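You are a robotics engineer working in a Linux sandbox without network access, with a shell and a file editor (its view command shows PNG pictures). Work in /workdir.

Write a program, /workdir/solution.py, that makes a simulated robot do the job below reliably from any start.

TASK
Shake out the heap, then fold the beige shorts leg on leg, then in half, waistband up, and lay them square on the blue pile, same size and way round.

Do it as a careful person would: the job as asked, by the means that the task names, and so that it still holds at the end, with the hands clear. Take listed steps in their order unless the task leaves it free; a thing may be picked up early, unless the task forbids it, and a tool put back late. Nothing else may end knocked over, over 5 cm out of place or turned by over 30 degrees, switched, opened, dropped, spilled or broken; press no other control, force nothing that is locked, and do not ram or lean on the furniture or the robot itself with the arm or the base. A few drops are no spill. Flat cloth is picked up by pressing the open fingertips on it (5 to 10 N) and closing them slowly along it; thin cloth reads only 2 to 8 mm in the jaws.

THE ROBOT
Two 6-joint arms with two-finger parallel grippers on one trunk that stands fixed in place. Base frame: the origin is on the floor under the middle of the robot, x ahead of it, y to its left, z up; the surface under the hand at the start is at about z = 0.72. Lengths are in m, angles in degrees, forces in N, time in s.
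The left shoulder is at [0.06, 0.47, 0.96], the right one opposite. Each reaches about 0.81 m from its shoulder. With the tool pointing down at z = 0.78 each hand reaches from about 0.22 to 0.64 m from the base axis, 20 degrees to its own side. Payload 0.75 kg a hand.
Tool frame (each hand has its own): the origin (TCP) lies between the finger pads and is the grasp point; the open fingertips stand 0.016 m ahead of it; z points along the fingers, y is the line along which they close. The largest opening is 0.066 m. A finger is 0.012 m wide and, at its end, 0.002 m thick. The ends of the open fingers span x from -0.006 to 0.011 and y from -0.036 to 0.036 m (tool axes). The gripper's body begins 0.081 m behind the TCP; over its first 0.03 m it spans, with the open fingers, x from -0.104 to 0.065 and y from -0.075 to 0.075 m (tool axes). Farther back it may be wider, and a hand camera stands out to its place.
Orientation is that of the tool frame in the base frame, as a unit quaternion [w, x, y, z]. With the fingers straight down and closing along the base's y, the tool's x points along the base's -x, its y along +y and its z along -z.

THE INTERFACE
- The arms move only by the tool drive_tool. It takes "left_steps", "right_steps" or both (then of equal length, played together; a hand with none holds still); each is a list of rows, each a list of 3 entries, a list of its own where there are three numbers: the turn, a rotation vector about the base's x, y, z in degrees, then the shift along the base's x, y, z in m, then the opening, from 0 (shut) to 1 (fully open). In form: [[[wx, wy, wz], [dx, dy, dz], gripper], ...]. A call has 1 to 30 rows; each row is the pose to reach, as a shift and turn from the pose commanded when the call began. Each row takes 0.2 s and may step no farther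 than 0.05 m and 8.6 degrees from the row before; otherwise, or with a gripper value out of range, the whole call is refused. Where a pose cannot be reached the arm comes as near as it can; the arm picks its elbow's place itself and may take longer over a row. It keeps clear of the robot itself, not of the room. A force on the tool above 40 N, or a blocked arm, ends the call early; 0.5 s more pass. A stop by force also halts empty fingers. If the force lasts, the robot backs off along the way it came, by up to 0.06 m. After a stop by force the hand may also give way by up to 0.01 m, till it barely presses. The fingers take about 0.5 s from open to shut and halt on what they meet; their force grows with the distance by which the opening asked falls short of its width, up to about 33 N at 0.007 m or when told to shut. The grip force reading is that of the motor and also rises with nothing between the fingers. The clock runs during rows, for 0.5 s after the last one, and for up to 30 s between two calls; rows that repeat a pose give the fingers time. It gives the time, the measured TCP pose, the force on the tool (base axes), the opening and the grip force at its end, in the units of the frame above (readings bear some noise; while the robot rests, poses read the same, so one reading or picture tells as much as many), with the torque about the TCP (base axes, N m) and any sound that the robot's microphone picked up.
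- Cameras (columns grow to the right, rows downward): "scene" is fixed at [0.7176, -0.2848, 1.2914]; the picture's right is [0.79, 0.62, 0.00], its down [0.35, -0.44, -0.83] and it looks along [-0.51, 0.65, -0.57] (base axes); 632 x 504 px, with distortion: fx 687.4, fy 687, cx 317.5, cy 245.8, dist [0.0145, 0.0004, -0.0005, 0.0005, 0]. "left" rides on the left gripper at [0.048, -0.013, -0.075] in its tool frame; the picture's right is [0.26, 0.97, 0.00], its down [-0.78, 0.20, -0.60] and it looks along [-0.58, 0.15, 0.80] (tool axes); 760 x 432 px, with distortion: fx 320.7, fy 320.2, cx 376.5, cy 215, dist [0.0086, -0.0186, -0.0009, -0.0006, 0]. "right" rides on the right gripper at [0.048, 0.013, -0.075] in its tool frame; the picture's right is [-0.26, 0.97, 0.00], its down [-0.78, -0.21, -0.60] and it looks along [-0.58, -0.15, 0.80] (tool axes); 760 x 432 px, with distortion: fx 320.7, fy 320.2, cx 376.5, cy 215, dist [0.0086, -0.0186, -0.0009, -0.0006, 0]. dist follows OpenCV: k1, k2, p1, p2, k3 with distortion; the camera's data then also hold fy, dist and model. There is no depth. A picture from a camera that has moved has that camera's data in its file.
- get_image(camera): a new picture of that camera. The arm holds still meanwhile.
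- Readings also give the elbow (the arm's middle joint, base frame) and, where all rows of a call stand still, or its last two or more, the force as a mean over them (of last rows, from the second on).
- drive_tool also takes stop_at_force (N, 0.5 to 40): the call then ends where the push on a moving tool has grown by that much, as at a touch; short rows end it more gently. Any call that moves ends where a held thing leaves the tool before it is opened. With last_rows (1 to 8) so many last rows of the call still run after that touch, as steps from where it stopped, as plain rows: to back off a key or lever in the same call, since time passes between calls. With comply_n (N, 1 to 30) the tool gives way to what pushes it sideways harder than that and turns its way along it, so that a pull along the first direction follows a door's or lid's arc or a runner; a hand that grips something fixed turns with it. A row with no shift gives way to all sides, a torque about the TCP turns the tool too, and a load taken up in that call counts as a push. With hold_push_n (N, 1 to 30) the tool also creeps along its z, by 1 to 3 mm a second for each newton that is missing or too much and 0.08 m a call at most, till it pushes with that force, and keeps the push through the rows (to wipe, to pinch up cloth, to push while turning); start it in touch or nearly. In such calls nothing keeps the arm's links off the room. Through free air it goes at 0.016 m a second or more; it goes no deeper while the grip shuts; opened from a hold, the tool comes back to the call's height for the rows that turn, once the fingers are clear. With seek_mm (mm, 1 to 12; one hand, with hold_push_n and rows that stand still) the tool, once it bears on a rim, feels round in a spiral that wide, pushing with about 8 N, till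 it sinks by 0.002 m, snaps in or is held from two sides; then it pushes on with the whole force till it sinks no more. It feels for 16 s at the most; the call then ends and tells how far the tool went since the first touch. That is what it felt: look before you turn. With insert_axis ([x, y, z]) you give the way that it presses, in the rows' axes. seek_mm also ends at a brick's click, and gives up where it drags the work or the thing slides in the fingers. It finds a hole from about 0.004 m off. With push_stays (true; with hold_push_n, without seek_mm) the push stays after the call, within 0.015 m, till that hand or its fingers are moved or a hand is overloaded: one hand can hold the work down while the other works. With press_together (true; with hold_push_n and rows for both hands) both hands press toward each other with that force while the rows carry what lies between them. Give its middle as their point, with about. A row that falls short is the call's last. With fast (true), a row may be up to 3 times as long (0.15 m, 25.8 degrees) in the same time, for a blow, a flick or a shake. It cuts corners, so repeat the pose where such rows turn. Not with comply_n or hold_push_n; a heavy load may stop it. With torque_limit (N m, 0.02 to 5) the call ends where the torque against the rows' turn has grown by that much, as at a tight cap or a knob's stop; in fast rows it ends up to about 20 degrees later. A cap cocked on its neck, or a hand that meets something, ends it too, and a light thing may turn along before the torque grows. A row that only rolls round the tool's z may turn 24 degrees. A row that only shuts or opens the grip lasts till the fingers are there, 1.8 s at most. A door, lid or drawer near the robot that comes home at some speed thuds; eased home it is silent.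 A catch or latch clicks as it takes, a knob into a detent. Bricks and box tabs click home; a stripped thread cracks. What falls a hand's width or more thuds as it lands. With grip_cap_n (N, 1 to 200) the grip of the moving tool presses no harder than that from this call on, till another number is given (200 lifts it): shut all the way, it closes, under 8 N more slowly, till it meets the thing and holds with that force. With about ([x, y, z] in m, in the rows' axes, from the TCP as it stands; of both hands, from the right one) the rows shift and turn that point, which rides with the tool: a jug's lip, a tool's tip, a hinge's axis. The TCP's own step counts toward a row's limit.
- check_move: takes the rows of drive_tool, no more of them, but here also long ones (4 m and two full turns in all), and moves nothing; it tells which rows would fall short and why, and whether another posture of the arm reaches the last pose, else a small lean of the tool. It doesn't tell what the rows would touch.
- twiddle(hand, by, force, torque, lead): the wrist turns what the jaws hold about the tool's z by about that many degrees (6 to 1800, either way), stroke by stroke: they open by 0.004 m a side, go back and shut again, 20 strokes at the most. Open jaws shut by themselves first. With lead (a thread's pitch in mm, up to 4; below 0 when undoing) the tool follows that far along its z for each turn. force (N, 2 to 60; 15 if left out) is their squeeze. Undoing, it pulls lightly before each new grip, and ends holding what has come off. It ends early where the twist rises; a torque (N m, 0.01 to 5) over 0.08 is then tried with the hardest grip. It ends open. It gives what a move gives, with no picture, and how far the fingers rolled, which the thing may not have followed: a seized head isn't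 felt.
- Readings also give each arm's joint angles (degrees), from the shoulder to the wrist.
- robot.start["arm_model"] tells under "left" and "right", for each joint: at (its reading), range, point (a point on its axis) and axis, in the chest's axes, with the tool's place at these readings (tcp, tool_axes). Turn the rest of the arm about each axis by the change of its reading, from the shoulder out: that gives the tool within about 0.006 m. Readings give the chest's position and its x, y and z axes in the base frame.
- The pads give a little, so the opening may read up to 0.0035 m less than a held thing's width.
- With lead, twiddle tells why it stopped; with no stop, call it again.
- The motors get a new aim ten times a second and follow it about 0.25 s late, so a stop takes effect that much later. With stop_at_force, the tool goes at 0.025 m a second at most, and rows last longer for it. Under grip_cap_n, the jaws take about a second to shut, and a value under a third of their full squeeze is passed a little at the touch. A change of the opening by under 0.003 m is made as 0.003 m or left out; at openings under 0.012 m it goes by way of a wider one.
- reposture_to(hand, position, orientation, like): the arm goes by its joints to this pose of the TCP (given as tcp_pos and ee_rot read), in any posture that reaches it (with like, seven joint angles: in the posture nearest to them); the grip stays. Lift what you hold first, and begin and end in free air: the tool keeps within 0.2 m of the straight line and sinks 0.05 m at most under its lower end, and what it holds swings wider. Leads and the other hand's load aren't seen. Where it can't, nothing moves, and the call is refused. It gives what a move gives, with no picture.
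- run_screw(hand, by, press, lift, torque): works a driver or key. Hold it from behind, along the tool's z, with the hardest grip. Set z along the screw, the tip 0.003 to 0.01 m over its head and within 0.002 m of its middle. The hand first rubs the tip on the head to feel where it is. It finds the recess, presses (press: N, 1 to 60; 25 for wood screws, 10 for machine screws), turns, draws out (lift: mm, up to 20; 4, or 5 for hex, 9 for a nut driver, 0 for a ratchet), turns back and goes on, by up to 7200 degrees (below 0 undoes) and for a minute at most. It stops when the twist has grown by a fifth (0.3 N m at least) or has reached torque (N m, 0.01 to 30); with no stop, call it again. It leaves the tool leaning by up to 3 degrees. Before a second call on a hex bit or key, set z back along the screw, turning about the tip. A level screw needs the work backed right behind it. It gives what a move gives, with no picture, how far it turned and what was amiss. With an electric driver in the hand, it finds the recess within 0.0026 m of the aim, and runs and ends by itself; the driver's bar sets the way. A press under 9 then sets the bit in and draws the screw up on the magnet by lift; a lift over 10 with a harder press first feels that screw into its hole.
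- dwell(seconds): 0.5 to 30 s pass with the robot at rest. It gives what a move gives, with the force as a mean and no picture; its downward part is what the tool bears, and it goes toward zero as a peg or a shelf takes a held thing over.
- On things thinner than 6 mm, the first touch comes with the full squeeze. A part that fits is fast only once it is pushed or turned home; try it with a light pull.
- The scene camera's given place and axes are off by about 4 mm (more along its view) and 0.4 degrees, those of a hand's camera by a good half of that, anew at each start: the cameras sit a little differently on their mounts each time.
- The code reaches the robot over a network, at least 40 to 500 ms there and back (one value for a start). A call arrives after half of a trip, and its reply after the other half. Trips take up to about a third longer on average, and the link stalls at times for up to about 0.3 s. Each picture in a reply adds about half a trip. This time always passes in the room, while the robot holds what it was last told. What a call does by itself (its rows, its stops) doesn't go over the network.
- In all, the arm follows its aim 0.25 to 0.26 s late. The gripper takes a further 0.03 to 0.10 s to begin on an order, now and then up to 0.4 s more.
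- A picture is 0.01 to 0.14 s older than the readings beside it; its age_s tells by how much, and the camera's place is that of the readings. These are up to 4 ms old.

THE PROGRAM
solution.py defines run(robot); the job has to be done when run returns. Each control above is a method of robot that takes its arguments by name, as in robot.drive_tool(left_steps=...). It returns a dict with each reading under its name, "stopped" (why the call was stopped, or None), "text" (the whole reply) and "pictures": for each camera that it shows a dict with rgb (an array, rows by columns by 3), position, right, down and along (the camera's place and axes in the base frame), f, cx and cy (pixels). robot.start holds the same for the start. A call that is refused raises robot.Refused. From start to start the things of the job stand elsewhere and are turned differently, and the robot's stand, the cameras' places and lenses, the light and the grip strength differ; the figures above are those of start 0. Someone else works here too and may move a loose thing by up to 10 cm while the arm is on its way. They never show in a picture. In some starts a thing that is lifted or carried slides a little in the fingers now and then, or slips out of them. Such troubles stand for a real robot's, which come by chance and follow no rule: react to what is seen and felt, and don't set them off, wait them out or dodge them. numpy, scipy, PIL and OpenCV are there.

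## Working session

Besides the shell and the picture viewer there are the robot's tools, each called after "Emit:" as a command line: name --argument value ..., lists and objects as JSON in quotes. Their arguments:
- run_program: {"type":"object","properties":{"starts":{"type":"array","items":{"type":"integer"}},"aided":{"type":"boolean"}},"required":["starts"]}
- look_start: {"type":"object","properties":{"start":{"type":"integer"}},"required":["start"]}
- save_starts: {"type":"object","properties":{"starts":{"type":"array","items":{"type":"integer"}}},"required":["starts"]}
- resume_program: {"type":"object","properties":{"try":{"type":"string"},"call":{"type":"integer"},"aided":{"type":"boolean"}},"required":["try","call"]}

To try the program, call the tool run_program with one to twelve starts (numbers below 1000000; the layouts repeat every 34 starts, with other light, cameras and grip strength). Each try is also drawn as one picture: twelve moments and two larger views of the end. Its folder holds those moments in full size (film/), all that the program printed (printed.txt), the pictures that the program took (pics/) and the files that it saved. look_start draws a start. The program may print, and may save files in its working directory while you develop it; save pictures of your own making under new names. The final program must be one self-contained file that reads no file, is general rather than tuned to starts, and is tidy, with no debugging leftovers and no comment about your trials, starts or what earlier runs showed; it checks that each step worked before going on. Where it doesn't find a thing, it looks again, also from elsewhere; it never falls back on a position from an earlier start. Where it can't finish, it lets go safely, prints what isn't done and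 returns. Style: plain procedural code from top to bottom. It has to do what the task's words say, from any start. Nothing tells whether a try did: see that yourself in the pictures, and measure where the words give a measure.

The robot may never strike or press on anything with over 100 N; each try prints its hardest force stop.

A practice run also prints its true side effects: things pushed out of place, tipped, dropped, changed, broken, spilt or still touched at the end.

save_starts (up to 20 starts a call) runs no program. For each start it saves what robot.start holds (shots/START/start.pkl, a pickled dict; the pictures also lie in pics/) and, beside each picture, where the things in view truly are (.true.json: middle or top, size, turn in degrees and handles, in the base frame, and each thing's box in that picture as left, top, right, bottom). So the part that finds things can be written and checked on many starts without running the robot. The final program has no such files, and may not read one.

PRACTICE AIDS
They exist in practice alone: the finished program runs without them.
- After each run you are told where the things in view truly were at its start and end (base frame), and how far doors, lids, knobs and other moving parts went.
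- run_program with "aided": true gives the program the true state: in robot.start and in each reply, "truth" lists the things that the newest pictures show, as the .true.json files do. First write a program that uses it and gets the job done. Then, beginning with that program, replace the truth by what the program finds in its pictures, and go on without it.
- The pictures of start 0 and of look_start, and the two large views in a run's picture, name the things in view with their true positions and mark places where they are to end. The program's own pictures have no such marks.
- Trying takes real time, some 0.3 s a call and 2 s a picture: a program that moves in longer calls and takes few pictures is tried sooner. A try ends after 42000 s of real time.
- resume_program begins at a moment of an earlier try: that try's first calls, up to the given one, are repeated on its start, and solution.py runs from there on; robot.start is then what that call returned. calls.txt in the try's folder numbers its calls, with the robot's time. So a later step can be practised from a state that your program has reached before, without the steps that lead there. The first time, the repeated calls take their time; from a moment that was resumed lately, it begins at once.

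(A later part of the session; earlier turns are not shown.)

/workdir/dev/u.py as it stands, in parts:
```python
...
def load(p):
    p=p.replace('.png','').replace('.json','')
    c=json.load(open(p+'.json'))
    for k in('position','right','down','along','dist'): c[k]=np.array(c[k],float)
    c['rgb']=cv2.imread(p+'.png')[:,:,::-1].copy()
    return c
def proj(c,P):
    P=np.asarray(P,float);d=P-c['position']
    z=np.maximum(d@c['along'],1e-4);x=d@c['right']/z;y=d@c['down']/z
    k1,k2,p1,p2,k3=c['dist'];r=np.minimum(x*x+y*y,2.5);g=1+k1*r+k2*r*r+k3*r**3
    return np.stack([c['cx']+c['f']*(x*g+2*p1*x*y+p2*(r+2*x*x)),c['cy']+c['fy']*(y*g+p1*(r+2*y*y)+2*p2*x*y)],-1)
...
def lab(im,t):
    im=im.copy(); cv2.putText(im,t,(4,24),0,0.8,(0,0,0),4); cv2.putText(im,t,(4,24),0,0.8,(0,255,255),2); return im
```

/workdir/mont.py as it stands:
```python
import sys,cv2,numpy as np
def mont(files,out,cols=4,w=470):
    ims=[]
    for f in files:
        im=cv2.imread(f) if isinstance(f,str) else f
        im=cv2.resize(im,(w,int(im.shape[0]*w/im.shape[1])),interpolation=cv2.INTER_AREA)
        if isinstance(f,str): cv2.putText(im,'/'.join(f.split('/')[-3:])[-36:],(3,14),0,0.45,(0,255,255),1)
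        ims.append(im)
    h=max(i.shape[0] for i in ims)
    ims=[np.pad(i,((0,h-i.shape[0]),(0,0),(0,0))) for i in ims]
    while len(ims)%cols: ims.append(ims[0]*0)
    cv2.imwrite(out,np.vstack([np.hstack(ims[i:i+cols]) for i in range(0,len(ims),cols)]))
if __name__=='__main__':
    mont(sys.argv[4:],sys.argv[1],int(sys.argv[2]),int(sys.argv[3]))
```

```bash
cd /workdir; sed -n 400,790p dev/d_job.py; cat dev/devlib.py dev/e23.py dev/mock.py dev/build.sh
```

```text
    goal = np.array([max(0.33, S['near'] + 0.14), min(0.05, box_corners(S['fit']['board'])[:, 1].min() - 0.24)])
    shear = np.array([[1, max(0.05 - goal[1], 0) / 0.55], [0, 1]])
    over_pile = PILE_HEIGHT * (goal[1] < 0.05)
    curve = (((-0.033, 0.295), 1.37 + 1.5 * over_pile, 0.1), ((-0.043, 0.32), 1.26 + over_pile, 0.08), ((0.06, 0.04), 1.09, 0.07),
             ((0.1, -0.072), 1.02, 0.06), ((0.2, -0.077), 0.95, 0.05), ((0.275, -0.07), 0.875, 0.04))
    peeling = (((0.285, 0.03), (-0.01, -0.075), 0.4), ((0.25, 0.16), (0.02, -0.11), 0.43), ((0.16, 0.26), (0.02, -0.11), 0.43))
    for wrist in WRISTS:
        here, twist = S['left'][0], -inverse('left', *S['left'][:2])[0][5]
        move({'left': [dangle(here[:2], here[2] + 0.1, (twist, 0), 0.05),
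                       dangle(goal + [0.055, 0.05], 1.41 + over_pile, wrist, 0.08)],
              'right': [way(), rest_way('right')]})
        if not shake(['left'], 2):
            return False
        dev_hang()  # DEV
        move({'left': [dangle(goal + offset @ shear, z, wrist, step) for offset, z, step in curve]})
        for offset, aim, height in peeling:
            move({'left': [dangle(goal + offset @ shear, 0.875, wrist, 0.04)]})
            S['tip'], S['middle'] = None, goal + [0.1, 0.08]
            if not holds(['left']):
                return False
            tag('fan%d' % (100 * offset[1]))  # DEV
            cloth, bare = find_cloth(look({'right': goal + aim}, height))
            for corner in far_corners(cloth, bare, goal)[:1] if cloth is not None else ():
                if pinch({'right': corner_bite('right', corner, 0, 0.018, best_lean=28)}, cloth, 0.72):
                    S['facing'] = {'left': 90, 'right': 90}
                    return holds(HANDS)
        tag('x')  # DEV
        move({'right': [rest_way('right')]})
    return False


def lay_flat(unroll):
    """Flings the shorts out and lets go; the right hand may first draw them on to unroll. Gives the waistband's ends."""
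    lane = free_lane()
    S['middle'] = within(lane, (0.1, 0))
    if not fling(lane):
        return None
    ends = np.array([fingertip(h)[:2] + [-0.03, INSET * SIDE[h]] for h in HANDS])
    if not unroll:
        release(HANDS, BACK)
        return ends
    drag = 0.05 * towards(lane[2] - 90)
    release(['left'], BACK)
    move({'right': [way(S['right'][0] + at(drag, 0.006), rows=4)]})
    release(['right'], BACK)
    return ends + 0.7 * drag


def coverage(bare, left, right):
    """The share of the table that is covered, of what open shorts would cover behind a waistband with these ends."""
    shape = [(0.0, 0.18), (0.2, 0.24), (0.4, 0.24), (0.4, -0.24), (0.2, -0.24), (0.0, -0.18)]
    return 1 - bare[polygon_mask(within(np.r_[(left + right) / 2, heading(left - right) - 90], shape))].mean()


def shake_out():
    """From the heap to shorts that lie open with their waistband towards the robot; gives them and their centre line."""
    if not (take_first_corner() and take_second_corner()):
        return None
    ends = lay_flat(True)
    for attempt, (least_cover, least_width) in enumerate(((1.0, 1.0), (0.94, 0.368), (0.92, 0.365), (0.88, 0.36))):
        if ends is None:
            break
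        tag('flat')  # DEV
        cloth, bare = find_cloth(look({h: S['middle'] + [0.01, 0.16 * SIDE[h]] for h in HANDS}, 0.58))
        if cloth is None:
            break
        left, right = ends = waist_ends(cloth, *ends)
        width, across, down = np.linalg.norm(left - right), unit(left - right), towards(heading(left - right) - 90)
        waist, covered = edge_point(cloth, (left + right) / 2, -down), coverage(bare, left, right)
        length = (edge_point(cloth, waist + (RISE + LEG) * down, down, 0.07) - waist) @ down
        note('flat', left, right, float(width), float(covered)); truth('flat'); note('centre', waist, float(length))  # DEV
        S['tip'] = left, unit(across - down)
        if length > 0.42 and covered > least_cover and least_width < width < 0.395:
            return cloth, waist, down, length
        bites = {h: edge_bite(h, end - SIDE[h] * across * INSET, -down, [heading(-SIDE[h] * across)]) for h, end in zip(HANDS, ends)}
        if attempt == 3 or covered < 0.5 or attempt and (length < 0.42 or covered < 0.8 or width > 0.4):
            pinch({'right': bites['right']}, cloth)
            break
        if pinch(bites, cloth):
            ends = lay_flat(attempt and width < 0.362)
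    put_down(by_corner=True)
    return None


# ---------------------------------------------------------------- folding

def free_table(overlap):
    """How far each cell lies from the table's edge, the basket and the board, whose rim may be overlapped."""
    return depth_in(box_mask(S['fit']['table']) & ~S['clutter'] & ~box_mask(S['fit']['board'], -overlap))


def clearance(room, place, corners):
    """The least room along the outline with these corners at a place."""
    return sample(room, within(place, np.linspace(corners, np.roll(corners, 1, 0), 6))).min()


def doubled_place():
    """Where the doubled shorts are to lie: as near as there is room to where both hands reach their fold line best."""
    room = free_table(0.04)

    def cost(place):
        return (((place - HANDIEST) / [0.03, 0.04, 6]) ** 2).sum() + 3 * np.exp(-clearance(room, place, DOUBLED * [1, 1.1]) / 0.02)

    return min((np.array([x, y, turn]) for x in np.arange(0.56, 0.63, 0.01) for y in np.arange(-0.04, 0.2, 0.01)
                for turn in range(85, 110, 3)), key=cost)


def folded_place():
    """Where the corner between both folds is to lie so that the shorts trail from there square onto the pile."""
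    room, goal, final = free_table(0.01), box_corners(S['pile'])[1], S['pile'][4]

    def cost(place):
        length = np.linalg.norm(goal - place[:2])
        steer = 0.19 * (final - place[2]) / length
        astray = wrap(heading(goal - place[:2]) - (final + place[2]) / 2 - 123 - steer)
        far_left, far_right, near_right = within(place, [(0.335, -0.02), (0.335, -0.25), (0, -0.25)])
        margins = np.r_[clearance(room, place, [(0, 0), (0.34, 0), (0.34, -0.2), (0.26, -0.31), (0, -0.3)]),
                        near_right[0] - NEAREST, 0.77 - distance('left', far_left), 0.77 - distance('right', far_right)]
        return np.exp(-margins / 0.02).sum() + (steer / 25) ** 2 + (astray / 12) ** 2 + length

    return min((np.array([x, y, turn]) for x in np.arange(0.28, 0.52, 0.015) for y in np.arange(0.04, 0.46, 0.015)
                for turn in range(-45, 11, 5)), key=cost)


def hang_and_lay(span, drop, lane, direction, lean):
    """Lifts the line between the hands till both halves hang from it, then lays them down along the lane to its start."""
    tips = [fingertip(h)[:2] for h in HANDS]
    here = np.r_[np.mean(tips, 0), heading(tips[0] - tips[1]) - 90]
    S['facing'] = {h: tool_yaw(h) - here[2] for h in HANDS}
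    turning = np.linspace(here, np.r_[within(lane, (-0.2 * direction, 0)), lane[2]], 5)
    rising = [(at(turning[1], 0.97), turning[1, 2], 0.05, lean)] + [(at(p, 1.17), p[2], 0.07, 0) for p in turning[2:]]
    if not (carry_between(span, rising) and shake(HANDS, 2)):
        return False
    snap('scene', 'line'); report('hung'); note('span', float(span), float(np.linalg.norm(fingertip('left') - fingertip('right'))))  # DEV
    track = ((drop + 0.075, drop + 0.065, 0.06), (drop + 0.065, drop + 0.015, 0.025), (drop + 0.015, drop - 0.045, 0.045),
             (0.18, 0.116, 0.05), (0.14, 0.075, 0.06), (0.07, 0.05, 0.04), (0, 0.028, 0.04))
    scale = min(direction, (within(lane, (0, span / 2))[0] - STAND) / (track[0][0] * towards(lane[2])[0]))
    return carry_between(span, [(at(within(lane, (-scale * s, 0)), TABLE + z), lane[2], step, lean) for s, z, step in track])


def take_inseams(waist, down):
    """The right hand draws the waistband up till the left one can pinch both legs; gives how far from their hems it did."""
    across = towards(heading(down) + 90)
    for x, height in PULLS:
        tag('gap%d' % PULLS.index((x, height)))  # DEV
        top = waist + (x - waist[0]) * down
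        hem = top + np.sqrt((RISE + LEG - 0.06) ** 2 - height ** 2) * down
        move({'right': [carry('right', at(xy, TABLE + height), tool_yaw('right'), 0.035) for xy in ((S['right'][0][:2] + top) / 2, top)]})
        report('pull', ['right'])  # DEV
        if not holds(['right']):
            break
        views = look({'left': hem - 0.027 * down}, 0.41, (10,))
        cloth, bare = find_cloth(views)
        if cloth is None:
            continue
        seam = find_inseam(views[0], edge_point(cloth, hem, down, 0.07), down)
        ends = np.array([edge_point(cloth, seam + side * across, down) for side in (0.04, -0.04)])
        inset = HEM + np.ptp(ends @ down) / 2
        line = ends.mean(0) - inset * down + np.outer(np.arange(-0.04, 0.041, CELL), across)
        gap = line[sample(bare, line)]
        middle = (gap if len(gap) else line).mean(0)
        note('inseams', ends.mean(0), float(height), seam, middle, len(gap) * CELL, 'hem', seen_from(np.r_[hem, heading(down)], middle))  # DEV
        if len(gap) * CELL > WIDEST_GAP:
            continue
        if pinch({'left': [middle, middle - 0.002 * down, pinch_tool('left', [middle], [heading(down)], 20)]}):
            if holds(['left'], BOTH_HEMS):
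                return inset + np.ptp(ends @ down) / 4
            set_back(['left'])
    return None


def fold_legs(cloth, waist, down, length):
    """Takes the shorts up by their centre line, so that leg falls on leg, and lays them down; gives where."""
    bite = ridge_bite('right', waist + 0.004 * towards(heading(down) + 90), -down, heading(down), 0.042)
    if not pinch_layers({'right': bite}, cloth, WHOLE_BAND):
        return None
    length -= (fingertip('right')[:2] - waist) @ down
    inset = take_inseams(waist, down)
    if inset is None:
        return None
    span, place = length - inset, doubled_place()
    lane = np.r_[within(place, (LEG - inset - span / 2 - 0.007, 0.044)), place[2] - 90]
    if not hang_and_lay(span + SLACK, 0.305, lane, 1, 0):
        return None
    report('laid'); note('place', place)  # DEV
    S['tip'], S['middle'] = (within(place, DOUBLED[-1]), towards(place[2] + 135)), within(place, (-0.06, 0.14))
    release(HANDS, towards(place[2] - 90), 0.004)
    return place


def fold_bites(ends, place):
    """The bites at both ends of the fold line; the left hand turns aside so that the right one has its pads along it."""
    across, yaw = towards(place[2] + 90), place[2] - 90
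    inners = [ridge_bite('left', ends[0], -across, yaw, MARGIN, [off]) for off in range(0, 57, 8)]
    for offs in ((0, 10), (20,), (30,), range(40, 91, 10)):
        for inner in (bite for bite in inners if bite[2] is not None):
            left = touch_point(inner[0] + 0.012 * across, inner[2]), inner[2]
            outer = ridge_bite('right', ends[1], across, yaw, 0.046, offs, left)
            if outer[2] is not None:
                dev_bites(inner, outer)  # DEV
                return {'left': inner, 'right': outer}
    return None


def take_fold_line(planned):
    """The hands pinch all layers at both ends of the line that halves the doubled shorts, if these lie neatly."""
    for attempt in range(2):
        tag('doubled')  # DEV
        cloth, _ = find_cloth(look(dict(zip(HANDS, within(planned, [(0.09, 0.19), (-0.26, 0.15)]))), 0.55 + 0.04 * attempt))
        if cloth is None:
            continue
        place = fold_corner(cloth & ~S['clutter'], planned)
        ends = [edge_point(cloth, within(place, end), towards(place[2] + side))
                for end, side in (((-SLANT, 0), -90), ((SLANT, 0.27), 90))]
        note('doubled', place, seen_from(place, ends), 'true', seen_from(place, np.array(dev_corners())[:, :2]))  # DEV
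        note('misfit', float(doubled_misfit(cloth, place)))  # DEV
        bites = fold_bites(ends, place)
        if bites is None or doubled_misfit(cloth, place) > UNTIDY and has_time():
            return False
        if pinch_layers(bites, cloth, BOTH_LEGS) or holds(HANDS):
            return True
        for h in HANDS:
            if holds([h]):
                set_back([h])
    return False


def fold_half(place):
    """Takes the doubled shorts up by their fold line and lays them down with the waistband on top; gives where."""
    if not take_fold_line(place):
        return None
    span, place = np.linalg.norm(fingertip('left') - fingertip('right')), folded_place()
    if not hang_and_lay(span + SLACK / 2, RISE - 0.018, np.r_[within(place, (0, -0.135)), place[2]], -1, 33):
        return None
    report('over'); note('place', place)  # DEV
    S['tip'], S['middle'] = (within(place, (RISE, -0.18)), towards(place[2] - 20)), within(place, (0.13, -0.14))
    release(['right'], towards(place[2] - 135), 0.004)
    return place


# ---------------------------------------------------------------- stacking

def see_pile():
    """Finds where the pile's top is now; whether it was seen."""
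    tag('pile')  # DEV
    guess = place_of(S['pile'])
    for swing in (SWING / 2, 0, SWING):
        kind = top_view(look({'left': guess[:2]}, 0.58, (swing,), ['right'])[0], TABLE + PILE_HEIGHT - 0.005)
        seen = np.float32(np.isin(kind, (BLUE, GREY_BLUE))) - (kind == GREEN) - np.float32(0.8) * (kind == TAN)
        place = best_fit(seen, S['shape'], guess, guess[:2], 0.3, 60)
        note('pile', place - guess, float(seen[polygon_mask(within(place, S['shape']))].mean()))  # DEV
        if seen[polygon_mask(within(place, S['shape']))].mean() > 0.4:
            S['pile'][[0, 1, 4]] = place
            S['fit']['board'][:2] += (place - guess)[:2]
            return True
    return False


def see_folded(corner):
    """Where the folded shorts lie, whose corner the left hand holds, and how far their outline is off the pile's."""
    tag('folded')  # DEV
    hand = np.r_[fingertip('left')[:2], corner[2]]
    guess = np.r_[within(hand, S['pile'][2:4] * [0.5, -0.5] - [0.03, -0.04]), corner[2]]
    behind_hand = box_mask(np.r_[within(hand, (0, 0.1)), 0.28, 0.4, corner[2]])
    for height in (0.56, 0.62):
        views = look({'right': S['middle'] + [0.02, 0.03]}, height)
        cloth, place = find_cloth(views)[0], find_shape(views, guess, hand[:2], 1)
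        if cloth is not None:
            note('folded', place, 'grip', seen_from(place, hand[:2]), float(misfit(cloth, within(place, S['shape']), behind_hand))); truth('folded')  # DEV
            return place, misfit(cloth, within(place, S['shape']), behind_hand)
    return None, np.inf


def tow_path(lead, place):
    """Where to draw the point lead so that the cloth trails from place onto the pile: the places on the way, and the miss."""
    grip, goal = seen_from(place, lead), place_of(S['pile']) + SPRING_BACK
    arm = grip - HEAVIEST
    trail = np.linalg.norm(arm) + 0.007 / np.linalg.norm(arm)

    def follow(x):
        points, turns = [lead], [place[2]]
        for steer in np.interp(np.linspace(0, 5, 20), range(6), x[1:]):
            points.append(points[-1] + x[0] / 20 * towards(turns[-1] + heading(arm) + steer))
            turns.append(turns[-1] + x[0] / 20 * (np.degrees(towards(steer)[1] / trail) + DRIFT))
        last = np.r_[within(np.r_[points[-1], turns[-1]], -grip), turns[-1]]
        return np.c_[points, turns], (last - goal) * [1, 1, 0.003]

    length = np.linalg.norm((goal - place)[:2]) + 0.01
    best = least_squares(lambda x: np.r_[follow(x)[1] / 0.003, x / [0.3, 60, 60, 60, 50, 35, 25]], np.r_[length, np.zeros(6)],
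                         bounds=([0] + [-60] * 6, [1.7 * length + 0.05] + [60] * 6), x_scale=[0.1] + [20] * 6, max_nfev=30)
    track, miss = follow(best.x)
    return track, np.linalg.norm(miss)


def tow(place):
    """Draws the folded shorts onto the pile by what the left hand holds, steering by the right hand's camera."""
    slope, grip = depth_in(box_mask(S['pile'])), seen_from(place, fingertip('left')[:2])
    yaw, lag = tool_yaw('left') - place[2], np.zeros(2)
    tag('carry')  # DEV
    for rows in (8, 7, 8, 10, 14, 20):
        lead = fingertip('left')[:2]
        track, miss = tow_path(lead, place)
        if np.linalg.norm(track[-1, :2] - lead) < 0.005 or not holds(['left']):
            break
        stops = track[rows:0:-max(1, int(0.035 / np.linalg.norm(track[1, :2] - lead)))][::-1]
        heights = TABLE + np.interp(sample(slope, stops), (-0.12, -0.06), (0.035, PILE_HEIGHT + LIFT))
        move({'left': [carry('left', at(stop[:2] + lag, z), yaw + stop[2]) for stop, z in zip(stops, heights)]})
        hand = np.r_[fingertip('left')[:2], stops[-1, 2]]
        lag = np.clip(lag + (stops[-1] - hand)[:2], -0.012, 0.012)
        place = find_shape([watch()], np.r_[within(hand, -grip), hand[2]], hand[:2], 4)
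        note('towed', float(miss), 'aim', stops[-1], 'hand', fingertip('left'), 'seen', place, 'grip', seen_from(place, hand[:2]))  # DEV
    move({'left': [carry('left', at(fingertip('left')[:2] + lag, TABLE + PILE_HEIGHT + 0.014), yaw + place[2], 0.02)]})
    release(['left'], towards(place[2] + 165))
    return place


def stack(place):
    """Brings the folded shorts square onto the pile; gives None when they lie there, else what is amiss."""
    for attempt in range(3):
        if attempt:
            corner = within(place, S['pile'][2:4] * [-0.5, 0.5] - [0, 0.04])
            pinch({'left': edge_bite('left', corner, -towards(place[2]), [place[2] + 90, place[2] - 90])})
        if holds(['left']):
            place = tow(place)
        tag('end')  # DEV
        views = look({'left': place[:2]}, 0.56, (SWING, 0), ['right'])
        place = find_shape(views, place, place[:2], 0.3)
        miss = np.abs(seen_from(place_of(S['pile']), within(place, S['shape'])) - S['shape']).max()
        note('stacked', place - place_of(S['pile']), float(miss), TR.get('folded blue shorts', {}).get('centre')); truth('end'); snap('scene', 'final')  # DEV
        if miss < NEAT:
            blue = np.all([top_view(view, TABLE + PILE_HEIGHT / 2) == BLUE for view in views], axis=0)
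            return 'the blue pile has shifted' if blobs(blue & box_mask(S['pile'], 0.12) & ~box_mask(S['pile'], 0.02)) else None
    return 'the folded shorts lie %.1f cm off the pile' % (100 * miss)


# ---------------------------------------------------------------- the job

def fold_and_stack():
    """Gives None when the shorts lie folded on the pile, else what is left undone."""
    while has_time():
        flat = shake_out()
        doubled = fold_legs(*flat) if flat else None
        corner = fold_half(doubled) if doubled is not None and see_pile() else None
        if corner is None:
            put_down()
            continue
        place, astray = see_folded(corner)
        if astray < UNTIDY:
            return stack(place)
        if place is not None and not has_time():
            return stack(place) or 'the shorts lie on the pile, but they are not folded neatly'
        release(['left'])
    return 'the shorts could not be folded neatly, and they are not on the pile'


def do_job():
    """Gives a list of what is left undone."""
    if not survey():
        return ['the table, the pile or the heap was not found, so the shorts are neither folded nor stacked']
    if S['basket'] is None:
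        return [fold_and_stack()]
    home = place_of(S['basket'])
    slide_basket(far_corner())
    undone = [fold_and_stack()]
    see_basket()
    if not slide_basket(home):
        undone.append('the basket was not seen back in its place')
    return undone


def run(robot):
    S.update(robot=robot, reply=robot.start, tip=None, facing={},
             fit={'scene': np.zeros(6), 'left': np.zeros(12), 'right': np.zeros(12)})
    S['sent'] = {h: reading(h) for h in HANDS}
    for h in HANDS:
        S[h] = measured(h) + [1.0]
    dev_start()  # DEV
    undone = do_job()
    move({h: [rest_way(h)] for h in HANDS})
    for what in filter(None, undone):
        print('Not done: %s.' % what)
import time,pickle,warnings
warnings.filterwarnings('ignore')
T0=time.time(); TR={}; LOG=[]; D={'tag':'survey'}
def note(*a):
    with open('log.txt','a') as f: print('[%d|%.1f]'%(time.time()-T0,S['reply']['time_s']),*[np.round(x,3).tolist() if isinstance(x,(np.ndarray,float)) else x for x in a],file=f)
def report(tag,hands=HANDS):
    r=S['reply']
    for h in hands:
        m=measured(h); note(tag,h,m[0],'err',np.round((m[0]-S[h][0])*1000).astype(int),'r',np.round(np.degrees((S[h][1].inv()*m[1]).as_rotvec()),1),'Fz',r[h+'_force'][2],'w',r[h+'_width']*1000,'g',r[h+'_grasp_force'])
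def absorb(r):
    for t in r.get('truth',[]) or []:
        if t['name'].startswith('folded') and t['centre'][2]<0.745: continue
        TR[t['name']]=t
def truth(tag=''):
    t=TR.get('beige shorts')
    if t: note('  TRUTH',tag,t['own_corners'],'neck',t['neck'],'top',t['top_z'],'open',t['lies_open'],{k:v for k,v in t.items() if k not in('name','box','own_corners','neck','centre','top_z','lies_open','corners')} or '',t['corners'] if tag in('folded','end') else '')
    return t
def tag(t): D['tag']=t
def record(h,r,tag=None):
    absorb(r)
    LOG.append(dict(h=h,tag=tag or D['tag'],truth=dict(TR),t=S['reply']['time_s'],reply={k:v for k,v in S['reply'].items() if k not in('pictures','text','truth')}))
    pickle.dump(LOG,open('log.pkl','wb'))
    pickle.dump({k:v for k,v in S.items() if k in('fit','near','shape','basket','pile','middle','hints')},open('state.pkl','wb'))
def snap(h,tag):
    r=S['robot'].get_image(camera=h); record(h,r,tag); return truth(tag) if any(t['name']=='beige shorts' for t in r.get('truth') or []) else None
def dev_start():
    robot=S['robot']
    for h in HANDS+('scene',): record(h,robot.start,'start')
    D['v']=v=int(abs(robot.start['left_tcp_pos'][0])*1e4); globals().update(variant(v)); note('start',v,variant(v))
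def dev_corner(corners,idx,every=None,held=None):
    t=TR.get('beige shorts')
    def miss(c): return min(np.linalg.norm(c['point']-t['own_corners'][i][:2]) for i in idx) if t else 0
    truth(D['tag'])
    for c in (corners if every is None else every)[:6]: note('   corner','*' if miss(c)<.033 else ' ',c['point'],*(('tip',) if 'angle' not in c else (round(c['angle']),'round',round(roundness(c),1))),'span',0. if held is None else float(np.linalg.norm(at(c['point'],TABLE)-held)))
    if corners and miss(corners[0])>0.033: note('VISION WRONG',corners[0]['point'])
    return [c for c in corners if miss(c)<=0.033]
def dev_corners(): return TR['beige shorts']['own_corners']+[TR['beige shorts']['neck']] if 'beige shorts' in TR else np.zeros((4,3))
def dev_hang(): pass
def dev_bites(*a): note('bites',[(b[0].round(3).tolist(),None if b[2] is None else (round(heading(b[2].apply([-1,0,0]))),round(np.degrees(np.arccos(-.99999*b[2].apply(UP)[2]))))) for b in a])
DEV_END=305
def variant(v):
    return {}
class DevStop(Exception): pass
_record=record
def record(*a):
    _record(*a)
    if S['reply']['time_s']>DEV_END+25*(D['tag']=='basket') and not globals().get('MOCK'): raise DevStop
_run=run
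def run(robot):
    try: _run(robot)
    except DevStop: print('dev stop')
import sys,pickle,json,numpy as np,os,time
from scipy.spatial.transform import Rotation as Rot
sys.path.insert(0,'/workdir/dev')
import lib0
from u import runlog,load
from t_arm import gap
class R:
    class Refused(Exception): pass
    def __init__(s,n):
        s.start=pickle.load(open(f'/workdir/shots/{n}/start.pkl','rb')); s.r=dict(s.start); s.n=n; s.L=[e for e in runlog(9,n) if e['tag']=='survey']
        s.c={h:(np.array(s.r[h+'_tcp_pos']),Rot.from_quat(np.roll(s.r[h+'_ee_rot'],-1))) for h in('left','right')}; s.t=time.time()
    def drive_tool(s,fast=False,**k):
        r=dict(s.r); n=0; T={}
        if time.time()-s.t>1.2: print('   compute',round(time.time()-s.t,1),g['D']['tag'])
        assert not (fast and 'hold_push_n' in k)
        for h in('left','right'):
            rows=k.get(h+'_steps')
            if rows is None: continue
            assert 1<=len(rows)<=30 and n in(0,len(rows)); n=len(rows)
            p0,R0=s.c[h];pp,RR=p0,R0;bad=0
            for w,d,gr in rows:
                p=p0+d;Q=Rot.from_rotvec(np.radians(w))*R0
                assert np.linalg.norm(p-pp)<=(0.15 if fast else 0.05) and np.degrees((Q*RR.inv()).magnitude())<=(25.8 if fast else 8.6)
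                if not lib0.ok(h,p,Q) and not bad: print(s.n,'t',round(r['time_s'],1),g['D']['tag'],'unreach',h,p.round(3),lib0.ik(h,p,Q));bad=1
                pp,RR=p,Q; T.setdefault(h,[]).append((p,Q))
                if 'clutter' in g['S'] and g['D']['tag'] not in('survey','basket') and not bad and not g['clears_clutter'](*g['with_errors'](h,p,Q,1)): print(s.n,'t',round(r['time_s'],1),g['D']['tag'],'clutter',h,p.round(3));bad=1
            if 'hold_push_n' in k: p=p-[0,0,0.003]
            s.c[h]=(p-[0,0,0.005*('hold_push_n' in k)],Q)
            r[h+'_tcp_pos']=p.tolist();r[h+'_ee_rot']=lib0.r2q(Q);r[h+'_width']=max(gr*0.066,0.003 if g.get('LT')=='heap' else 0.005)
        gs=[gap(*[T[h][i] if h in T else s.c[h] for h in('left','right')]) for i in range(n)]; gg=min(gs)
        if gg[0]<.115: i=gs.index(gg); print(s.n,'t',round(r['time_s'],1),g['D']['tag'],'gap',gg,'row',i,'/',n,'end',gs[-1][0],[(T[h][i] if h in T else s.c[h])[0].round(2) for h in('left','right')])
        if s.L: r.update({k:v for k,v in s.L[0]['reply'].items() if 'joint' in k})
        r['time_s']+=0.2*n+0.7;s.r=r;s.t=time.time();return dict(r)
    def get_image(s,camera):
        if s.L: s.last=s.L.pop(0)
        s.r['time_s']+=0.3
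        return {'pictures':{camera:load(s.last['file'])},'truth':[]}
def fake(g):
    real=g['find_cloth']; rp=g['find_pile']; S=g['S']; A=np.array
    def find_cloth(views):
        t=g['LT']=g['D']['tag']
        if t=='survey': g['KEEP']=real(views[-2:]); return real(views)
        if t=='heap':
            w=A(r.last['truth']['beige shorts']['own_corners'][3][:2]); sg=1 if w[0]>S['middle'][0] else -1; w=w+sg*0.016*g['towards'](18)
            P=[w,w+sg*.15*g['towards'](153),w+sg*.21*g['towards'](198),w+sg*.15*g['towards'](243)]; S['tip']=None
        if t[:3]=='fan': h=g['fingertip']('left')[:2]; P=[h+[0,-.1],h+[-.285,-.02],h+[-.24,.2],h+[-.1,.15]]
        D=A([(-.278,0),(0,0),(.2,.04),(.2,.305),(0,.28),(-.278,.185)]); F=np.r_[D[1:],(D*[1,-1])[:0:-1]]
        if t=='flat': a,b=g['ENDS']; g['FP']=np.r_[(a+b)/2,g['heading'](a-b)-90]; P=g['within'](g['FP'],F+[.278,0])
        if t[:3]=='gap': F[[1,-1],1]=0; P=g['within'](g['FP'],F+[.14-.035*int(t[3]),0])
        if t=='doubled': P=g['within'](g['doubled_place'](),g['DOUBLED'])
        if t=='folded': P=g['within'](g['folded_place'](),[[0,0],[.275,0],[.275,-.18],[.21,-.2],[.21,-.31],[0,-.27]])
        m=g['polygon_mask'](A(P)); return m,~m
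    g['find_cloth']=find_cloth; g['cloth_shift']=lambda *a:np.zeros(2); g['find_pile']=lambda v:rp(v) if g['D']['tag']=='survey' else g['box_mask'](S['pile'])
    rb=g['basket_evidence']; g['basket_evidence']=lambda v:rb(v) if g['D']['tag']=='survey' else np.float32(g['box_mask'](S['basket']))*2-1
    tv=g['top_view']; g['top_view']=lambda v,z,l='kind':np.where(g['box_mask'](S['pile']),3,1) if g['D']['tag']=='pile' else tv(v,z,l)
    g['settle']=lambda v:v; g['find_shape']=lambda v,gs,p,k:gs; g['MOCK']=1; g['misfit']=lambda *a:0.01; g['variant']=lambda v:eval(os.environ.get('VAR','{}')); g['waist_ends']=lambda c,a,b:[(a+b)/2+k*.19*g['unit'](a-b) for k in(1,-1)]; g['find_inseam']=lambda v,p,d:p; lf=g['lay_flat']; g['lay_flat']=lambda u:g.update(ENDS=lf(u)) or g['ENDS']
os.makedirs('/workdir/tmp/m'+sys.argv[1],exist_ok=True); os.chdir('/workdir/tmp/m'+sys.argv[1])
for n in map(int,sys.argv[1:]):
    if os.path.exists('log.txt'): os.remove('log.txt')
    g={};exec(compile(open('/workdir/solution.py').read(),'/workdir/solution.py','exec'),g); r=R(n); fake(g); g['run'](r); print(n,'time',round(r.r['time_s']),g['D']['tag']); os.system('grep -E "[0-9]] (place|NO LOOK|no tool)" log.txt | uniq -f1 | cut -c1-150')
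#!/bin/bash
cd /workdir; cat dev/a_arm.py dev/b_see.py dev/c_find.py dev/d_job.py dev/devlib.py dev/$1.py > solution.py; python3 -m py_compile solution.py
```

```bash
cd /workdir; ls shots | tr '\n' ' '; ls shots/0 shots/0/pics; ls runs; ls runs/027 runs/027/* | head -40; cat dev/u.py; cat dev/edit.py
```

```text
0 1 10 11 12 13 14 15 16 17 18 19 2 20 21 22 23 24 25 26 27 28 29 3 30 31 32 33 34 35 4 5 6 7 8 9 shots/0:
pics
start.pkl

shots/0/pics:
000_left.json
000_left.png
000_left.true.json
000_right.json
000_right.png
000_right.true.json
000_scene.json
000_scene.png
000_scene.true.json
004_start0
005_start0
006_start0
006_start1
006_start12
007_start0
007_start1
007_start10
007_start12
007_start14
007_start18
007_start26
007_start27
007_start3
007_start31
007_start4
007_start8
008_start0
008_start1
008_start10
008_start12
008_start14
008_start18
008_start26
008_start27
008_start3
008_start31
008_start4
008_start8
009_start0
009_start1
009_start10
009_start12
009_start14
009_start17
009_start21
009_start27
009_start3
009_start5
009_start6
009_start8
010_start8
011_start27
012_start0
012_start1
012_start10
012_start12
012_start14
012_start17
012_start21
012_start27
012_start3
012_start5
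012_start6
012_start8
013_start0
014_start0
014_start1
014_start10
014_start12
014_start14
014_start17
014_start21
014_start27
014_start3
014_start5
014_start6
014_start8
015_start0
015_start1
015_start10
015_start12
015_start14
015_start17
015_start21
015_start27
015_start3
015_start5
015_start6
015_start8
016_start0
016_start1
016_start10
016_start12
016_start14
016_start17
016_start21
016_start27
016_start3
016_start5
016_start6
016_start8
017_start0
017_start1
017_start10
017_start12
017_start14
017_start17
017_start21
017_start27
017_start3
017_start5
017_start6
017_start8
018_start0
018_start1
018_start10
018_start12
018_start14
018_start17
018_start21
018_start27
018_start3
018_start5
018_start6
018_start8
019_start0
019_start1
019_start10
019_start12
019_start14
019_start17
019_start21
019_start27
019_start3
019_start5
019_start6
019_start8
020_start0
020_start1
020_start10
020_start12
020_start14
020_start17
020_start21
020_start27
020_start3
020_start5
020_start6
020_start8
021_start0
021_start1
021_start10
021_start12
021_start14
021_start17
021_start21
021_start27
021_start3
021_start5
021_start6
021_start8
022_start0
022_start1
022_start10
022_start12
022_start14
022_start17
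022_start21
022_start27
022_start3
022_start5
022_start6
022_start8
023_start36
023_start39
023_start40
023_start41
023_start43
023_start45
023_start47
023_start51
023_start54
023_start56
023_start63
023_start67
024_start49
024_start59
024_start62
024_start65
024_start70
024_start73
024_start74
024_start75
024_start81
024_start85
024_start89
024_start97
025_start104
025_start107
025_start108
025_start115
025_start119
025_start123
025_start131
025_start34
025_start35
025_start37
025_start38
025_start50
026_start109
026_start138
026_start141
026_start142
026_start153
026_start165
026_start46
026_start55
026_start71
026_start72
026_start88
026_start90
027_start179
027_start181
027_start185
027_start188
027_start189
027_start193
027_start194
027_start195
027_start198
027_start200
027_start202
027_start203
import json,cv2,numpy as np,glob,sys
sys.path.insert(0,'/workdir')
from mont import mont
def load(p):
    p=p.replace('.png','').replace('.json','')
    c=json.load(open(p+'.json'))
    for k in('position','right','down','along','dist'): c[k]=np.array(c[k],float)
    c['rgb']=cv2.imread(p+'.png')[:,:,::-1].copy()
    return c
def proj(c,P):
    P=np.asarray(P,float);d=P-c['position']
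    z=np.maximum(d@c['along'],1e-4);x=d@c['right']/z;y=d@c['down']/z
    k1,k2,p1,p2,k3=c['dist'];r=np.minimum(x*x+y*y,2.5);g=1+k1*r+k2*r*r+k3*r**3
    return np.stack([c['cx']+c['f']*(x*g+2*p1*x*y+p2*(r+2*x*x)),c['cy']+c['fy']*(y*g+p1*(r+2*y*y)+2*p2*x*y)],-1)
def unproj(c,uv,z):
    K=np.array([[c['f'],0,c['cx']],[0,c['fy'],c['cy']],[0,0,1]])
    n=cv2.undistortPoints(np.array(uv,float).reshape(-1,1,2),K,c['dist']).reshape(-1,2)
    d=n[:,:1]*c['right']+n[:,1:]*c['down']+c['along']
    return c['position']+d*((z-c['position'][2])/d[:,2])[:,None]
def ortho(c,z=0.72,x0=0.1,x1=1.0,y0=-0.6,y1=1.1,s=0.002,grid=True):
    X,Y=np.meshgrid(np.arange(x1,x0,-s),np.arange(y1,y0,-s),indexing='ij')
    uv=proj(c,np.stack([X,Y,X*0+z],-1)).astype(np.float32)
    im=cv2.remap(c['rgb'][:,:,::-1],uv[...,0],uv[...,1],cv2.INTER_LINEAR)
    if grid:
        for x in np.arange(np.ceil(x0*10),x1*10):
            for y in np.arange(np.ceil(y0*10),y1*10):
                cv2.drawMarker(im,(int(round((y1-y/10)/s)),int(round((x1-x/10)/s))),(0,0,255),0,5)
            cv2.putText(im,'%.1f'%(x/10),(0,int((x1-x/10)/s)),0,0.4,(0,255,255))
        for y in np.arange(np.ceil(y0*10),y1*10): cv2.putText(im,'%.1f'%(y/10),(int((y1-y/10)/s)-8,im.shape[0]-4),0,0.4,(0,255,255))
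    return im
import pickle
def runlog(run,s):
    d=f'/workdir/runs/{run:03d}_start{s}'; L=pickle.load(open(d+'/log.pkl','rb'))
    fs={h:sorted(glob.glob(d+f'/pics/*_{h}.png')) for h in('left','right','scene')}
    for e in L: e['file']=fs[e['h']].pop(0)
    return L
def lab(im,t):
    im=im.copy(); cv2.putText(im,t,(4,24),0,0.8,(0,0,0),4); cv2.putText(im,t,(4,24),0,0.8,(0,255,255),2); return im
import re
def swap(s,name,new):
    m=re.search(r'^def %s\(.*?(?=^def |^# ----|\Z)'%name,s,re.S|re.M); assert m,name
    return s[:m.start()]+(new.strip('\n')+'\n\n\n' if new else '')+s[m.end():]
def rep(s,a,b):
    assert s.count(a)==1,(s.count(a),a)
    return s.replace(a,b)ls: cannot access 'runs/027': No such file or directory
ls: cannot access 'runs/027/*': No such file or directory
```

View /workdir/start0/pics/000_scene.png

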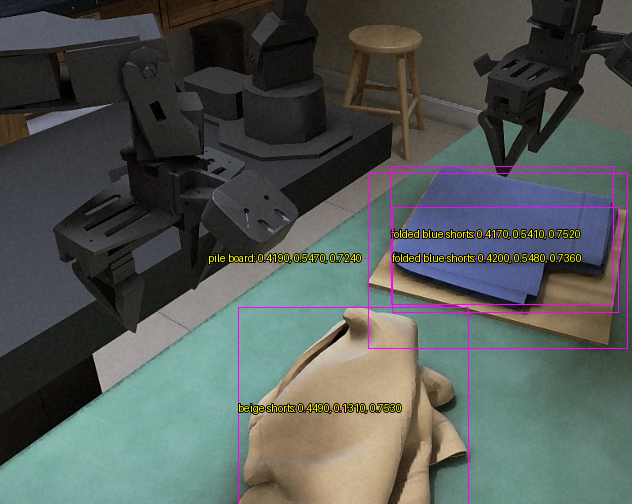

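```bash
cd /workdir/runs; for d in 027_start179 027_start203 027_start194; do echo == $d; grep -v -E "TRUTH|corner|track|] (low|press|shut|hover)" $d/log.txt | cut -d'|' -f2- | cut -c1-150 | awk 'NR>8' | head -70; done
```

```text
== 027_start179
== 027_start203
79.5] fling [0.31, 0.07, 5.0] 0.31
94.6] flat [0.23, 0.215] [0.312, -0.16] 0.383 0.928
94.6] centre [0.275, 0.028] 0.466
107.3] lift left [0.266, 0.201, 0.779] err [-2, 1, -4] r [-0.0, 0.8, 0.1] Fz -8.4 w 5.1 g 16.6
107.3] lift right [0.329, -0.142, 0.77] err [-7, -3, -13] r [-1.7, 0.6, -0.4] Fz -7.3 w 4.1 g 15.6
113.4] shake left [0.285, 0.25, 1.314] err [1, -8, -2] r [1.2, -0.8, 0.2] Fz -12.0 w 2.0 g 14.9
113.4] shake right [0.315, -0.11, 1.308] err [-2, 10, -9] r [-1.6, 0.2, -0.5] Fz -15.8 w 4.1 g 14.3
113.4] fling [0.31, 0.07, 5.0] 0.31
122.5] flat [0.254, 0.244] [0.295, -0.125] 0.371 0.934
122.5] centre [0.273, 0.059] 0.478
130.8] STOPPED stopped in row 6 (left hand): the force on the tool passed its limit at 40 N (the readings are from after the stop); the commanded pose
137.0] lift left [0.291, 0.225, 0.778] err [-2, 1, -6] r [0.4, 0.5, 0.6] Fz -8.1 w 3.7 g 15.5
137.0] lift right [0.321, -0.104, 0.771] err [-4, -1, -12] r [-0.8, 0.6, -0.3] Fz -8.7 w 9.9 g 15.0
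142.4] shake left [0.286, 0.248, 1.314] err [2, -10, -3] r [1.6, -0.5, 0.4] Fz -9.8 w 3.7 g 15.6
142.4] shake right [0.314, -0.11, 1.309] err [-3, 10, -7] r [-1.0, -0.5, -0.6] Fz -15.7 w 9.5 g 14.6
142.4] fling [0.31, 0.07, 5.0] 0.31
151.8] flat [0.265, 0.259] [0.31, -0.121] 0.383 0.947
151.8] centre [0.285, 0.069] 0.47
164.2] lift right [0.316, 0.074, 0.761] err [-1, 1, -23] r [0.3, 0.0, -0.3] Fz -8.1 w 6.5 g 21.2
166.0] pull right [0.195, 0.059, 0.844] err [5, 1, -20] r [0.9, -0.3, 0.2] Fz -4.0 w 6.5 g 21.4
167.7] inseams [0.611, 0.125] 0.132 [0.612, 0.125] [0.576, 0.121] 0.0 hem [-0.007, 0.017]
179.2] lift left [0.563, 0.128, 0.761] err [-1, 6, -26] r [-1.3, 0.8, -0.2] Fz -8.7 w 10.5 g 15.9
182.0] STOPPED stopped in row 8 (left hand): the held thing left the tool; the commanded pose is now the measured one  [5, 9, 11, 13]
192.9] shake right [0.422, 0.069, 1.32] err [4, 5, -10] r [-2.0, 0.3, -0.2] Fz -18.7 w 5.4 g 13.4
204.4] VISION WRONG [0.332, 0.039]
215.8] lift left [0.343, 0.063, 0.767] err [-2, 5, -18] r [1.4, 0.4, 0.1] Fz -8.5 w 4.4 g 15.4
== 027_start194
91.0] fling [0.314, 0.03, 5.0] 0.33
107.6] flat [0.24, 0.155] [0.323, -0.2] 0.364 0.922
107.6] centre [0.285, -0.021] 0.46
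122.4] lift left [0.269, 0.147, 0.776] err [-5, 3, -8] r [0.1, 0.8, 0.3] Fz -8.8 w 3.1 g 14.1
122.4] lift right [0.338, -0.183, 0.773] err [-7, -2, -11] r [-1.0, 0.4, -0.1] Fz -7.9 w 3.1 g 13.7
128.7] shake left [0.32, 0.211, 1.313] err [-1, -11, -4] r [1.4, -0.3, 0.6] Fz -13.7 w 3.1 g 13.4
128.7] shake right [0.344, -0.146, 1.307] err [-9, 11, -9] r [-1.8, -0.7, -0.6] Fz -15.2 w 3.1 g 13.9
128.7] fling [0.314, 0.03, 5.0] 0.33
139.5] flat [0.265, 0.218] [0.307, -0.157] 0.378 0.911
139.5] centre [0.298, 0.032] 0.464
154.2] lift left [0.291, 0.209, 0.777] err [-5, 5, -7] r [1.1, 1.2, 0.2] Fz -8.6 w 2.1 g 13.0
154.2] lift right [0.328, -0.146, 0.772] err [-7, -5, -11] r [-1.3, 0.7, -0.3] Fz -7.5 w 5.9 g 12.3
160.4] shake left [0.321, 0.219, 1.312] err [0, -2, -5] r [0.9, 0.9, 0.4] Fz -12.8 w 2.0 g 12.6
160.4] shake right [0.351, -0.153, 1.308] err [-2, 3, -8] r [-1.4, -0.2, -0.1] Fz -13.6 w 5.9 g 12.3
160.4] fling [0.314, 0.03, 5.0] 0.33
170.7] flat [0.295, 0.209] [0.319, -0.166] 0.375 0.924
170.7] centre [0.317, 0.022] 0.472
185.4] lift right [0.356, 0.018, 0.761] err [-2, -6, -22] r [1.8, 1.0, 0.1] Fz -8.1 w 5.5 g 14.9
187.8] pull right [0.199, 0.01, 0.848] err [8, -4, -16] r [1.7, 0.2, 0.8] Fz -2.9 w 5.5 g 15.1
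189.7] inseams [0.608, 0.033] 0.132 [0.613, 0.033] [0.57, 0.03] 0.0 hem [-0.017, -0.008]
202.8] lift left [0.551, 0.035, 0.761] err [-3, 0, -26] r [0.1, 0.8, 1.0] Fz -11.0 w 3.9 g 14.2
208.8] shake left [0.326, 0.206, 1.18] err [5, -13, -2] r [0.1, -1.3, 0.9] Fz -14.7 w 3.9 g 14.7
208.8] shake right [0.386, -0.177, 1.178] err [-5, 13, -4] r [-1.5, -0.5, -1.4] Fz -17.2 w 5.3 g 14.3
208.8] hung left [0.326, 0.206, 1.18] err [5, -13, -2] r [0.1, -1.3, 0.9] Fz -14.7 w 3.9 g 14.7
208.8] hung right [0.386, -0.177, 1.178] err [-5, 13, -4] r [-1.5, -0.5, -1.4] Fz -17.2 w 5.3 g 14.3
208.8] span 0.414 0.387
213.9] laid left [0.513, 0.242, 0.756] err [-6, -11, -4] r [0.1, -0.9, 0.9] Fz 2.9 w 3.9 g 14.7
213.9] laid right [0.572, -0.141, 0.754] err [-16, 14, -6] r [-2.3, -0.4, -1.1] Fz 4.6 w 5.3 g 14.4
213.9] place [0.59, 0.1, 100.0]
220.5] pile [0.004, 0.0, -1.0] 0.993
225.1] along [0.008, 0.01, 0.0]
225.1] doubled [0.581, 0.095, 100.0] [[-0.017, -0.0], [0.017, 0.268]] true [[0.223, 0.263], [0.199, 0.284], [-0.269, 0.171], [-0.254, 0.196], [-0.263,
225.1] misfit 0.012
225.1] bites [([0.544, 0.071], (-30, 16)), ([0.359, 0.073], (10, 36))]
243.8] lift left [0.538, 0.073, 0.763] err [-2, -1, -25] r [0.1, 0.4, -0.2] Fz -8.5 w 5.6 g 14.5
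243.8] lift right [0.352, 0.067, 0.762] err [3, 0, -23] r [0.3, 0.3, -0.3] Fz -9.8 w 11.8 g 14.3
248.0] STOPPED stopped in row 9 (right hand): the held thing left the tool; the commanded pose is now the measured one  [4, 7, 8, 9]
255.8] shake left [0.43, 0.046, 1.332] err [4, -3, -3] r [-0.1, -0.6, 0.4] Fz -19.3 w 5.3 g 13.3
268.8] VISION WRONG [0.6, 0.139]
282.5] lift left [0.57, 0.13, 0.76] err [-1, -1, -26] r [-0.2, 0.2, 0.2] Fz -8.4 w 3.1 g 13.7
288.5] shake left [0.434, 0.105, 1.407] err [8, -7, -4] r [2.0, -0.9, -0.9] Fz -19.2 w 2.9 g 13.6
```

```bash
cd /workdir/runs; cat 027_start179/log.txt | cut -c1-160 | tail -8; cat 027_start179/printed.txt | tail -5; for d in 02[4-7]_*; do echo "$d: $(grep -E "left the tool" $d/log.txt | cut -d'|' -f2- | cut -c1-50 | tr '\n' ';')"; done | grep -v ': $'
```

```text
[90|36.8]    corner   [0.463, 0.118] 113 round 5.8 runs [0.096, 0.04] span 0.0
[90|36.8]    corner   [0.506, 0.084] 108 round 6.1 runs [0.042, 0.038] span 0.0
[101|40.2] track [24.0, 24.0] 0.688
[123|41.9] low left [0.518, 0.023, 0.761] err [-5, 5, -3] r [0.4, 0.7, 0.5] Fz 5.3 w 47.1 g 0.0
[202|44.2] press left [0.529, 0.016, 0.738] err [5, -2, -5] r [0.5, -1.2, -0.6] Fz 11.6 w 46.9 g 0.1
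[303|46.7] shut left [0.526, 0.015, 0.736] err [6, -2, -3] r [0.5, -1.2, -0.5] Fz 5.3 w 7.7 g 18.6
[362|48.4] lift left [0.521, 0.02, 0.758] err [1, 2, -25] r [-0.7, 0.7, 0.1] Fz -8.6 w 7.3 g 17.8
[589|60.2]   TRUTH heap [[0.409, -0.004, 0.721], [0.439, -0.15, 0.721], [0.542, -0.147, 0.726], [0.56, 0.006, 0.723]] neck [0.487, -0.102, 0.722] top 0.801 open
    ~~~~~~~~~~^^^^^^^^^^^^^^^^^
  File "solution.py", line 1528, in dev_corner
    for c in (corners if every is None else every)[:6]: note('   corner','*' if miss(c)<.033 else ' ',c['point'],round(c['angle']),'round',round(roundness(c),1),'runs',np.array(c['runs']),'span',0. if held is None else float(np.linalg.norm(at(c['point'],TABLE)-held)))
                                                                                                                       ~^^^^^^^^^
KeyError: 'angle'
025_start115: 42.2] STOPPED stopped in row 5 (left hand): the he;181.3] STOPPED stopped in row 5 (left hand): the h;
025_start131: 69.0] STOPPED stopped in row 2 (right hand): the h;
025_start34: 45.7] STOPPED stopped in row 4 (left hand): the he;
025_start38: 87.6] STOPPED stopped in row 1 (right hand): the h;
026_start141: 266.8] STOPPED stopped in row 4 (right hand): the ;
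026_start142: 249.5] STOPPED stopped in row 4 (left hand): the h;
026_start46: 311.1] STOPPED stopped in row 5 (left hand): the h;
026_start55: 69.7] STOPPED stopped in row 1 (right hand): the h;
026_start72: 229.0] STOPPED stopped in row 5 (left hand): the h;
027_start181: 197.4] STOPPED stopped in row 4 (left hand): the h;
027_start188: 212.8] STOPPED stopped in row 5 (right hand): the ;214.7] STOPPED stopped in row 5 (left hand): the h;
027_start189: 67.4] STOPPED stopped in row 1 (right hand): the h;
027_start193: 70.3] STOPPED stopped in row 5 (right hand): the h;
027_start194: 248.0] STOPPED stopped in row 9 (right hand): the ;
027_start195: 190.6] STOPPED stopped in row 5 (right hand): the ;
027_start203: 182.0] STOPPED stopped in row 8 (left hand): the h;
```

```bash
cd /workdir; cat > /tmp/wb.py <<'E'
import sys,json,glob,cv2,numpy as np
sys.path.insert(0,'/workdir/dev')
from u import *
out=[]
for n in range(36):
    for h in('left','right','scene'):
        p=f'shots/{n}/pics/000_{h}'; c=load(p); T=json.load(open(p+'.true.json'))
        T=T if isinstance(T,list) else T.get('things',T)
        t=[t for t in T if t['name']=='beige shorts']
        if not t: continue
        W=np.array(t[0]['own_corners'])
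        for i in (3,):
            uv=proj(c,W[i]); d=np.linalg.norm(W[i]-c['position'])/c['f']
            H,Wd=c['rgb'].shape[:2]; r=int(0.07/d)
            if r<uv[0]<Wd-r and r<uv[1]<H-r:
                im=c['rgb'][int(uv[1])-r:int(uv[1])+r,int(uv[0])-r:int(uv[0])+r,::-1]
                out.append((d,lab(cv2.resize(im,(330,330),interpolation=cv2.INTER_CUBIC),f'{n}{h[0]} {i}')))
out.sort(key=lambda a:a[0]); o=[a[1] for a in out[:12]]
cv2.imwrite('tmp/a.png',np.vstack([np.hstack(o[i:i+4]) for i in range(0,12,4)]))
E
python3 /tmp/wb.py
```

```text
(no output)
```

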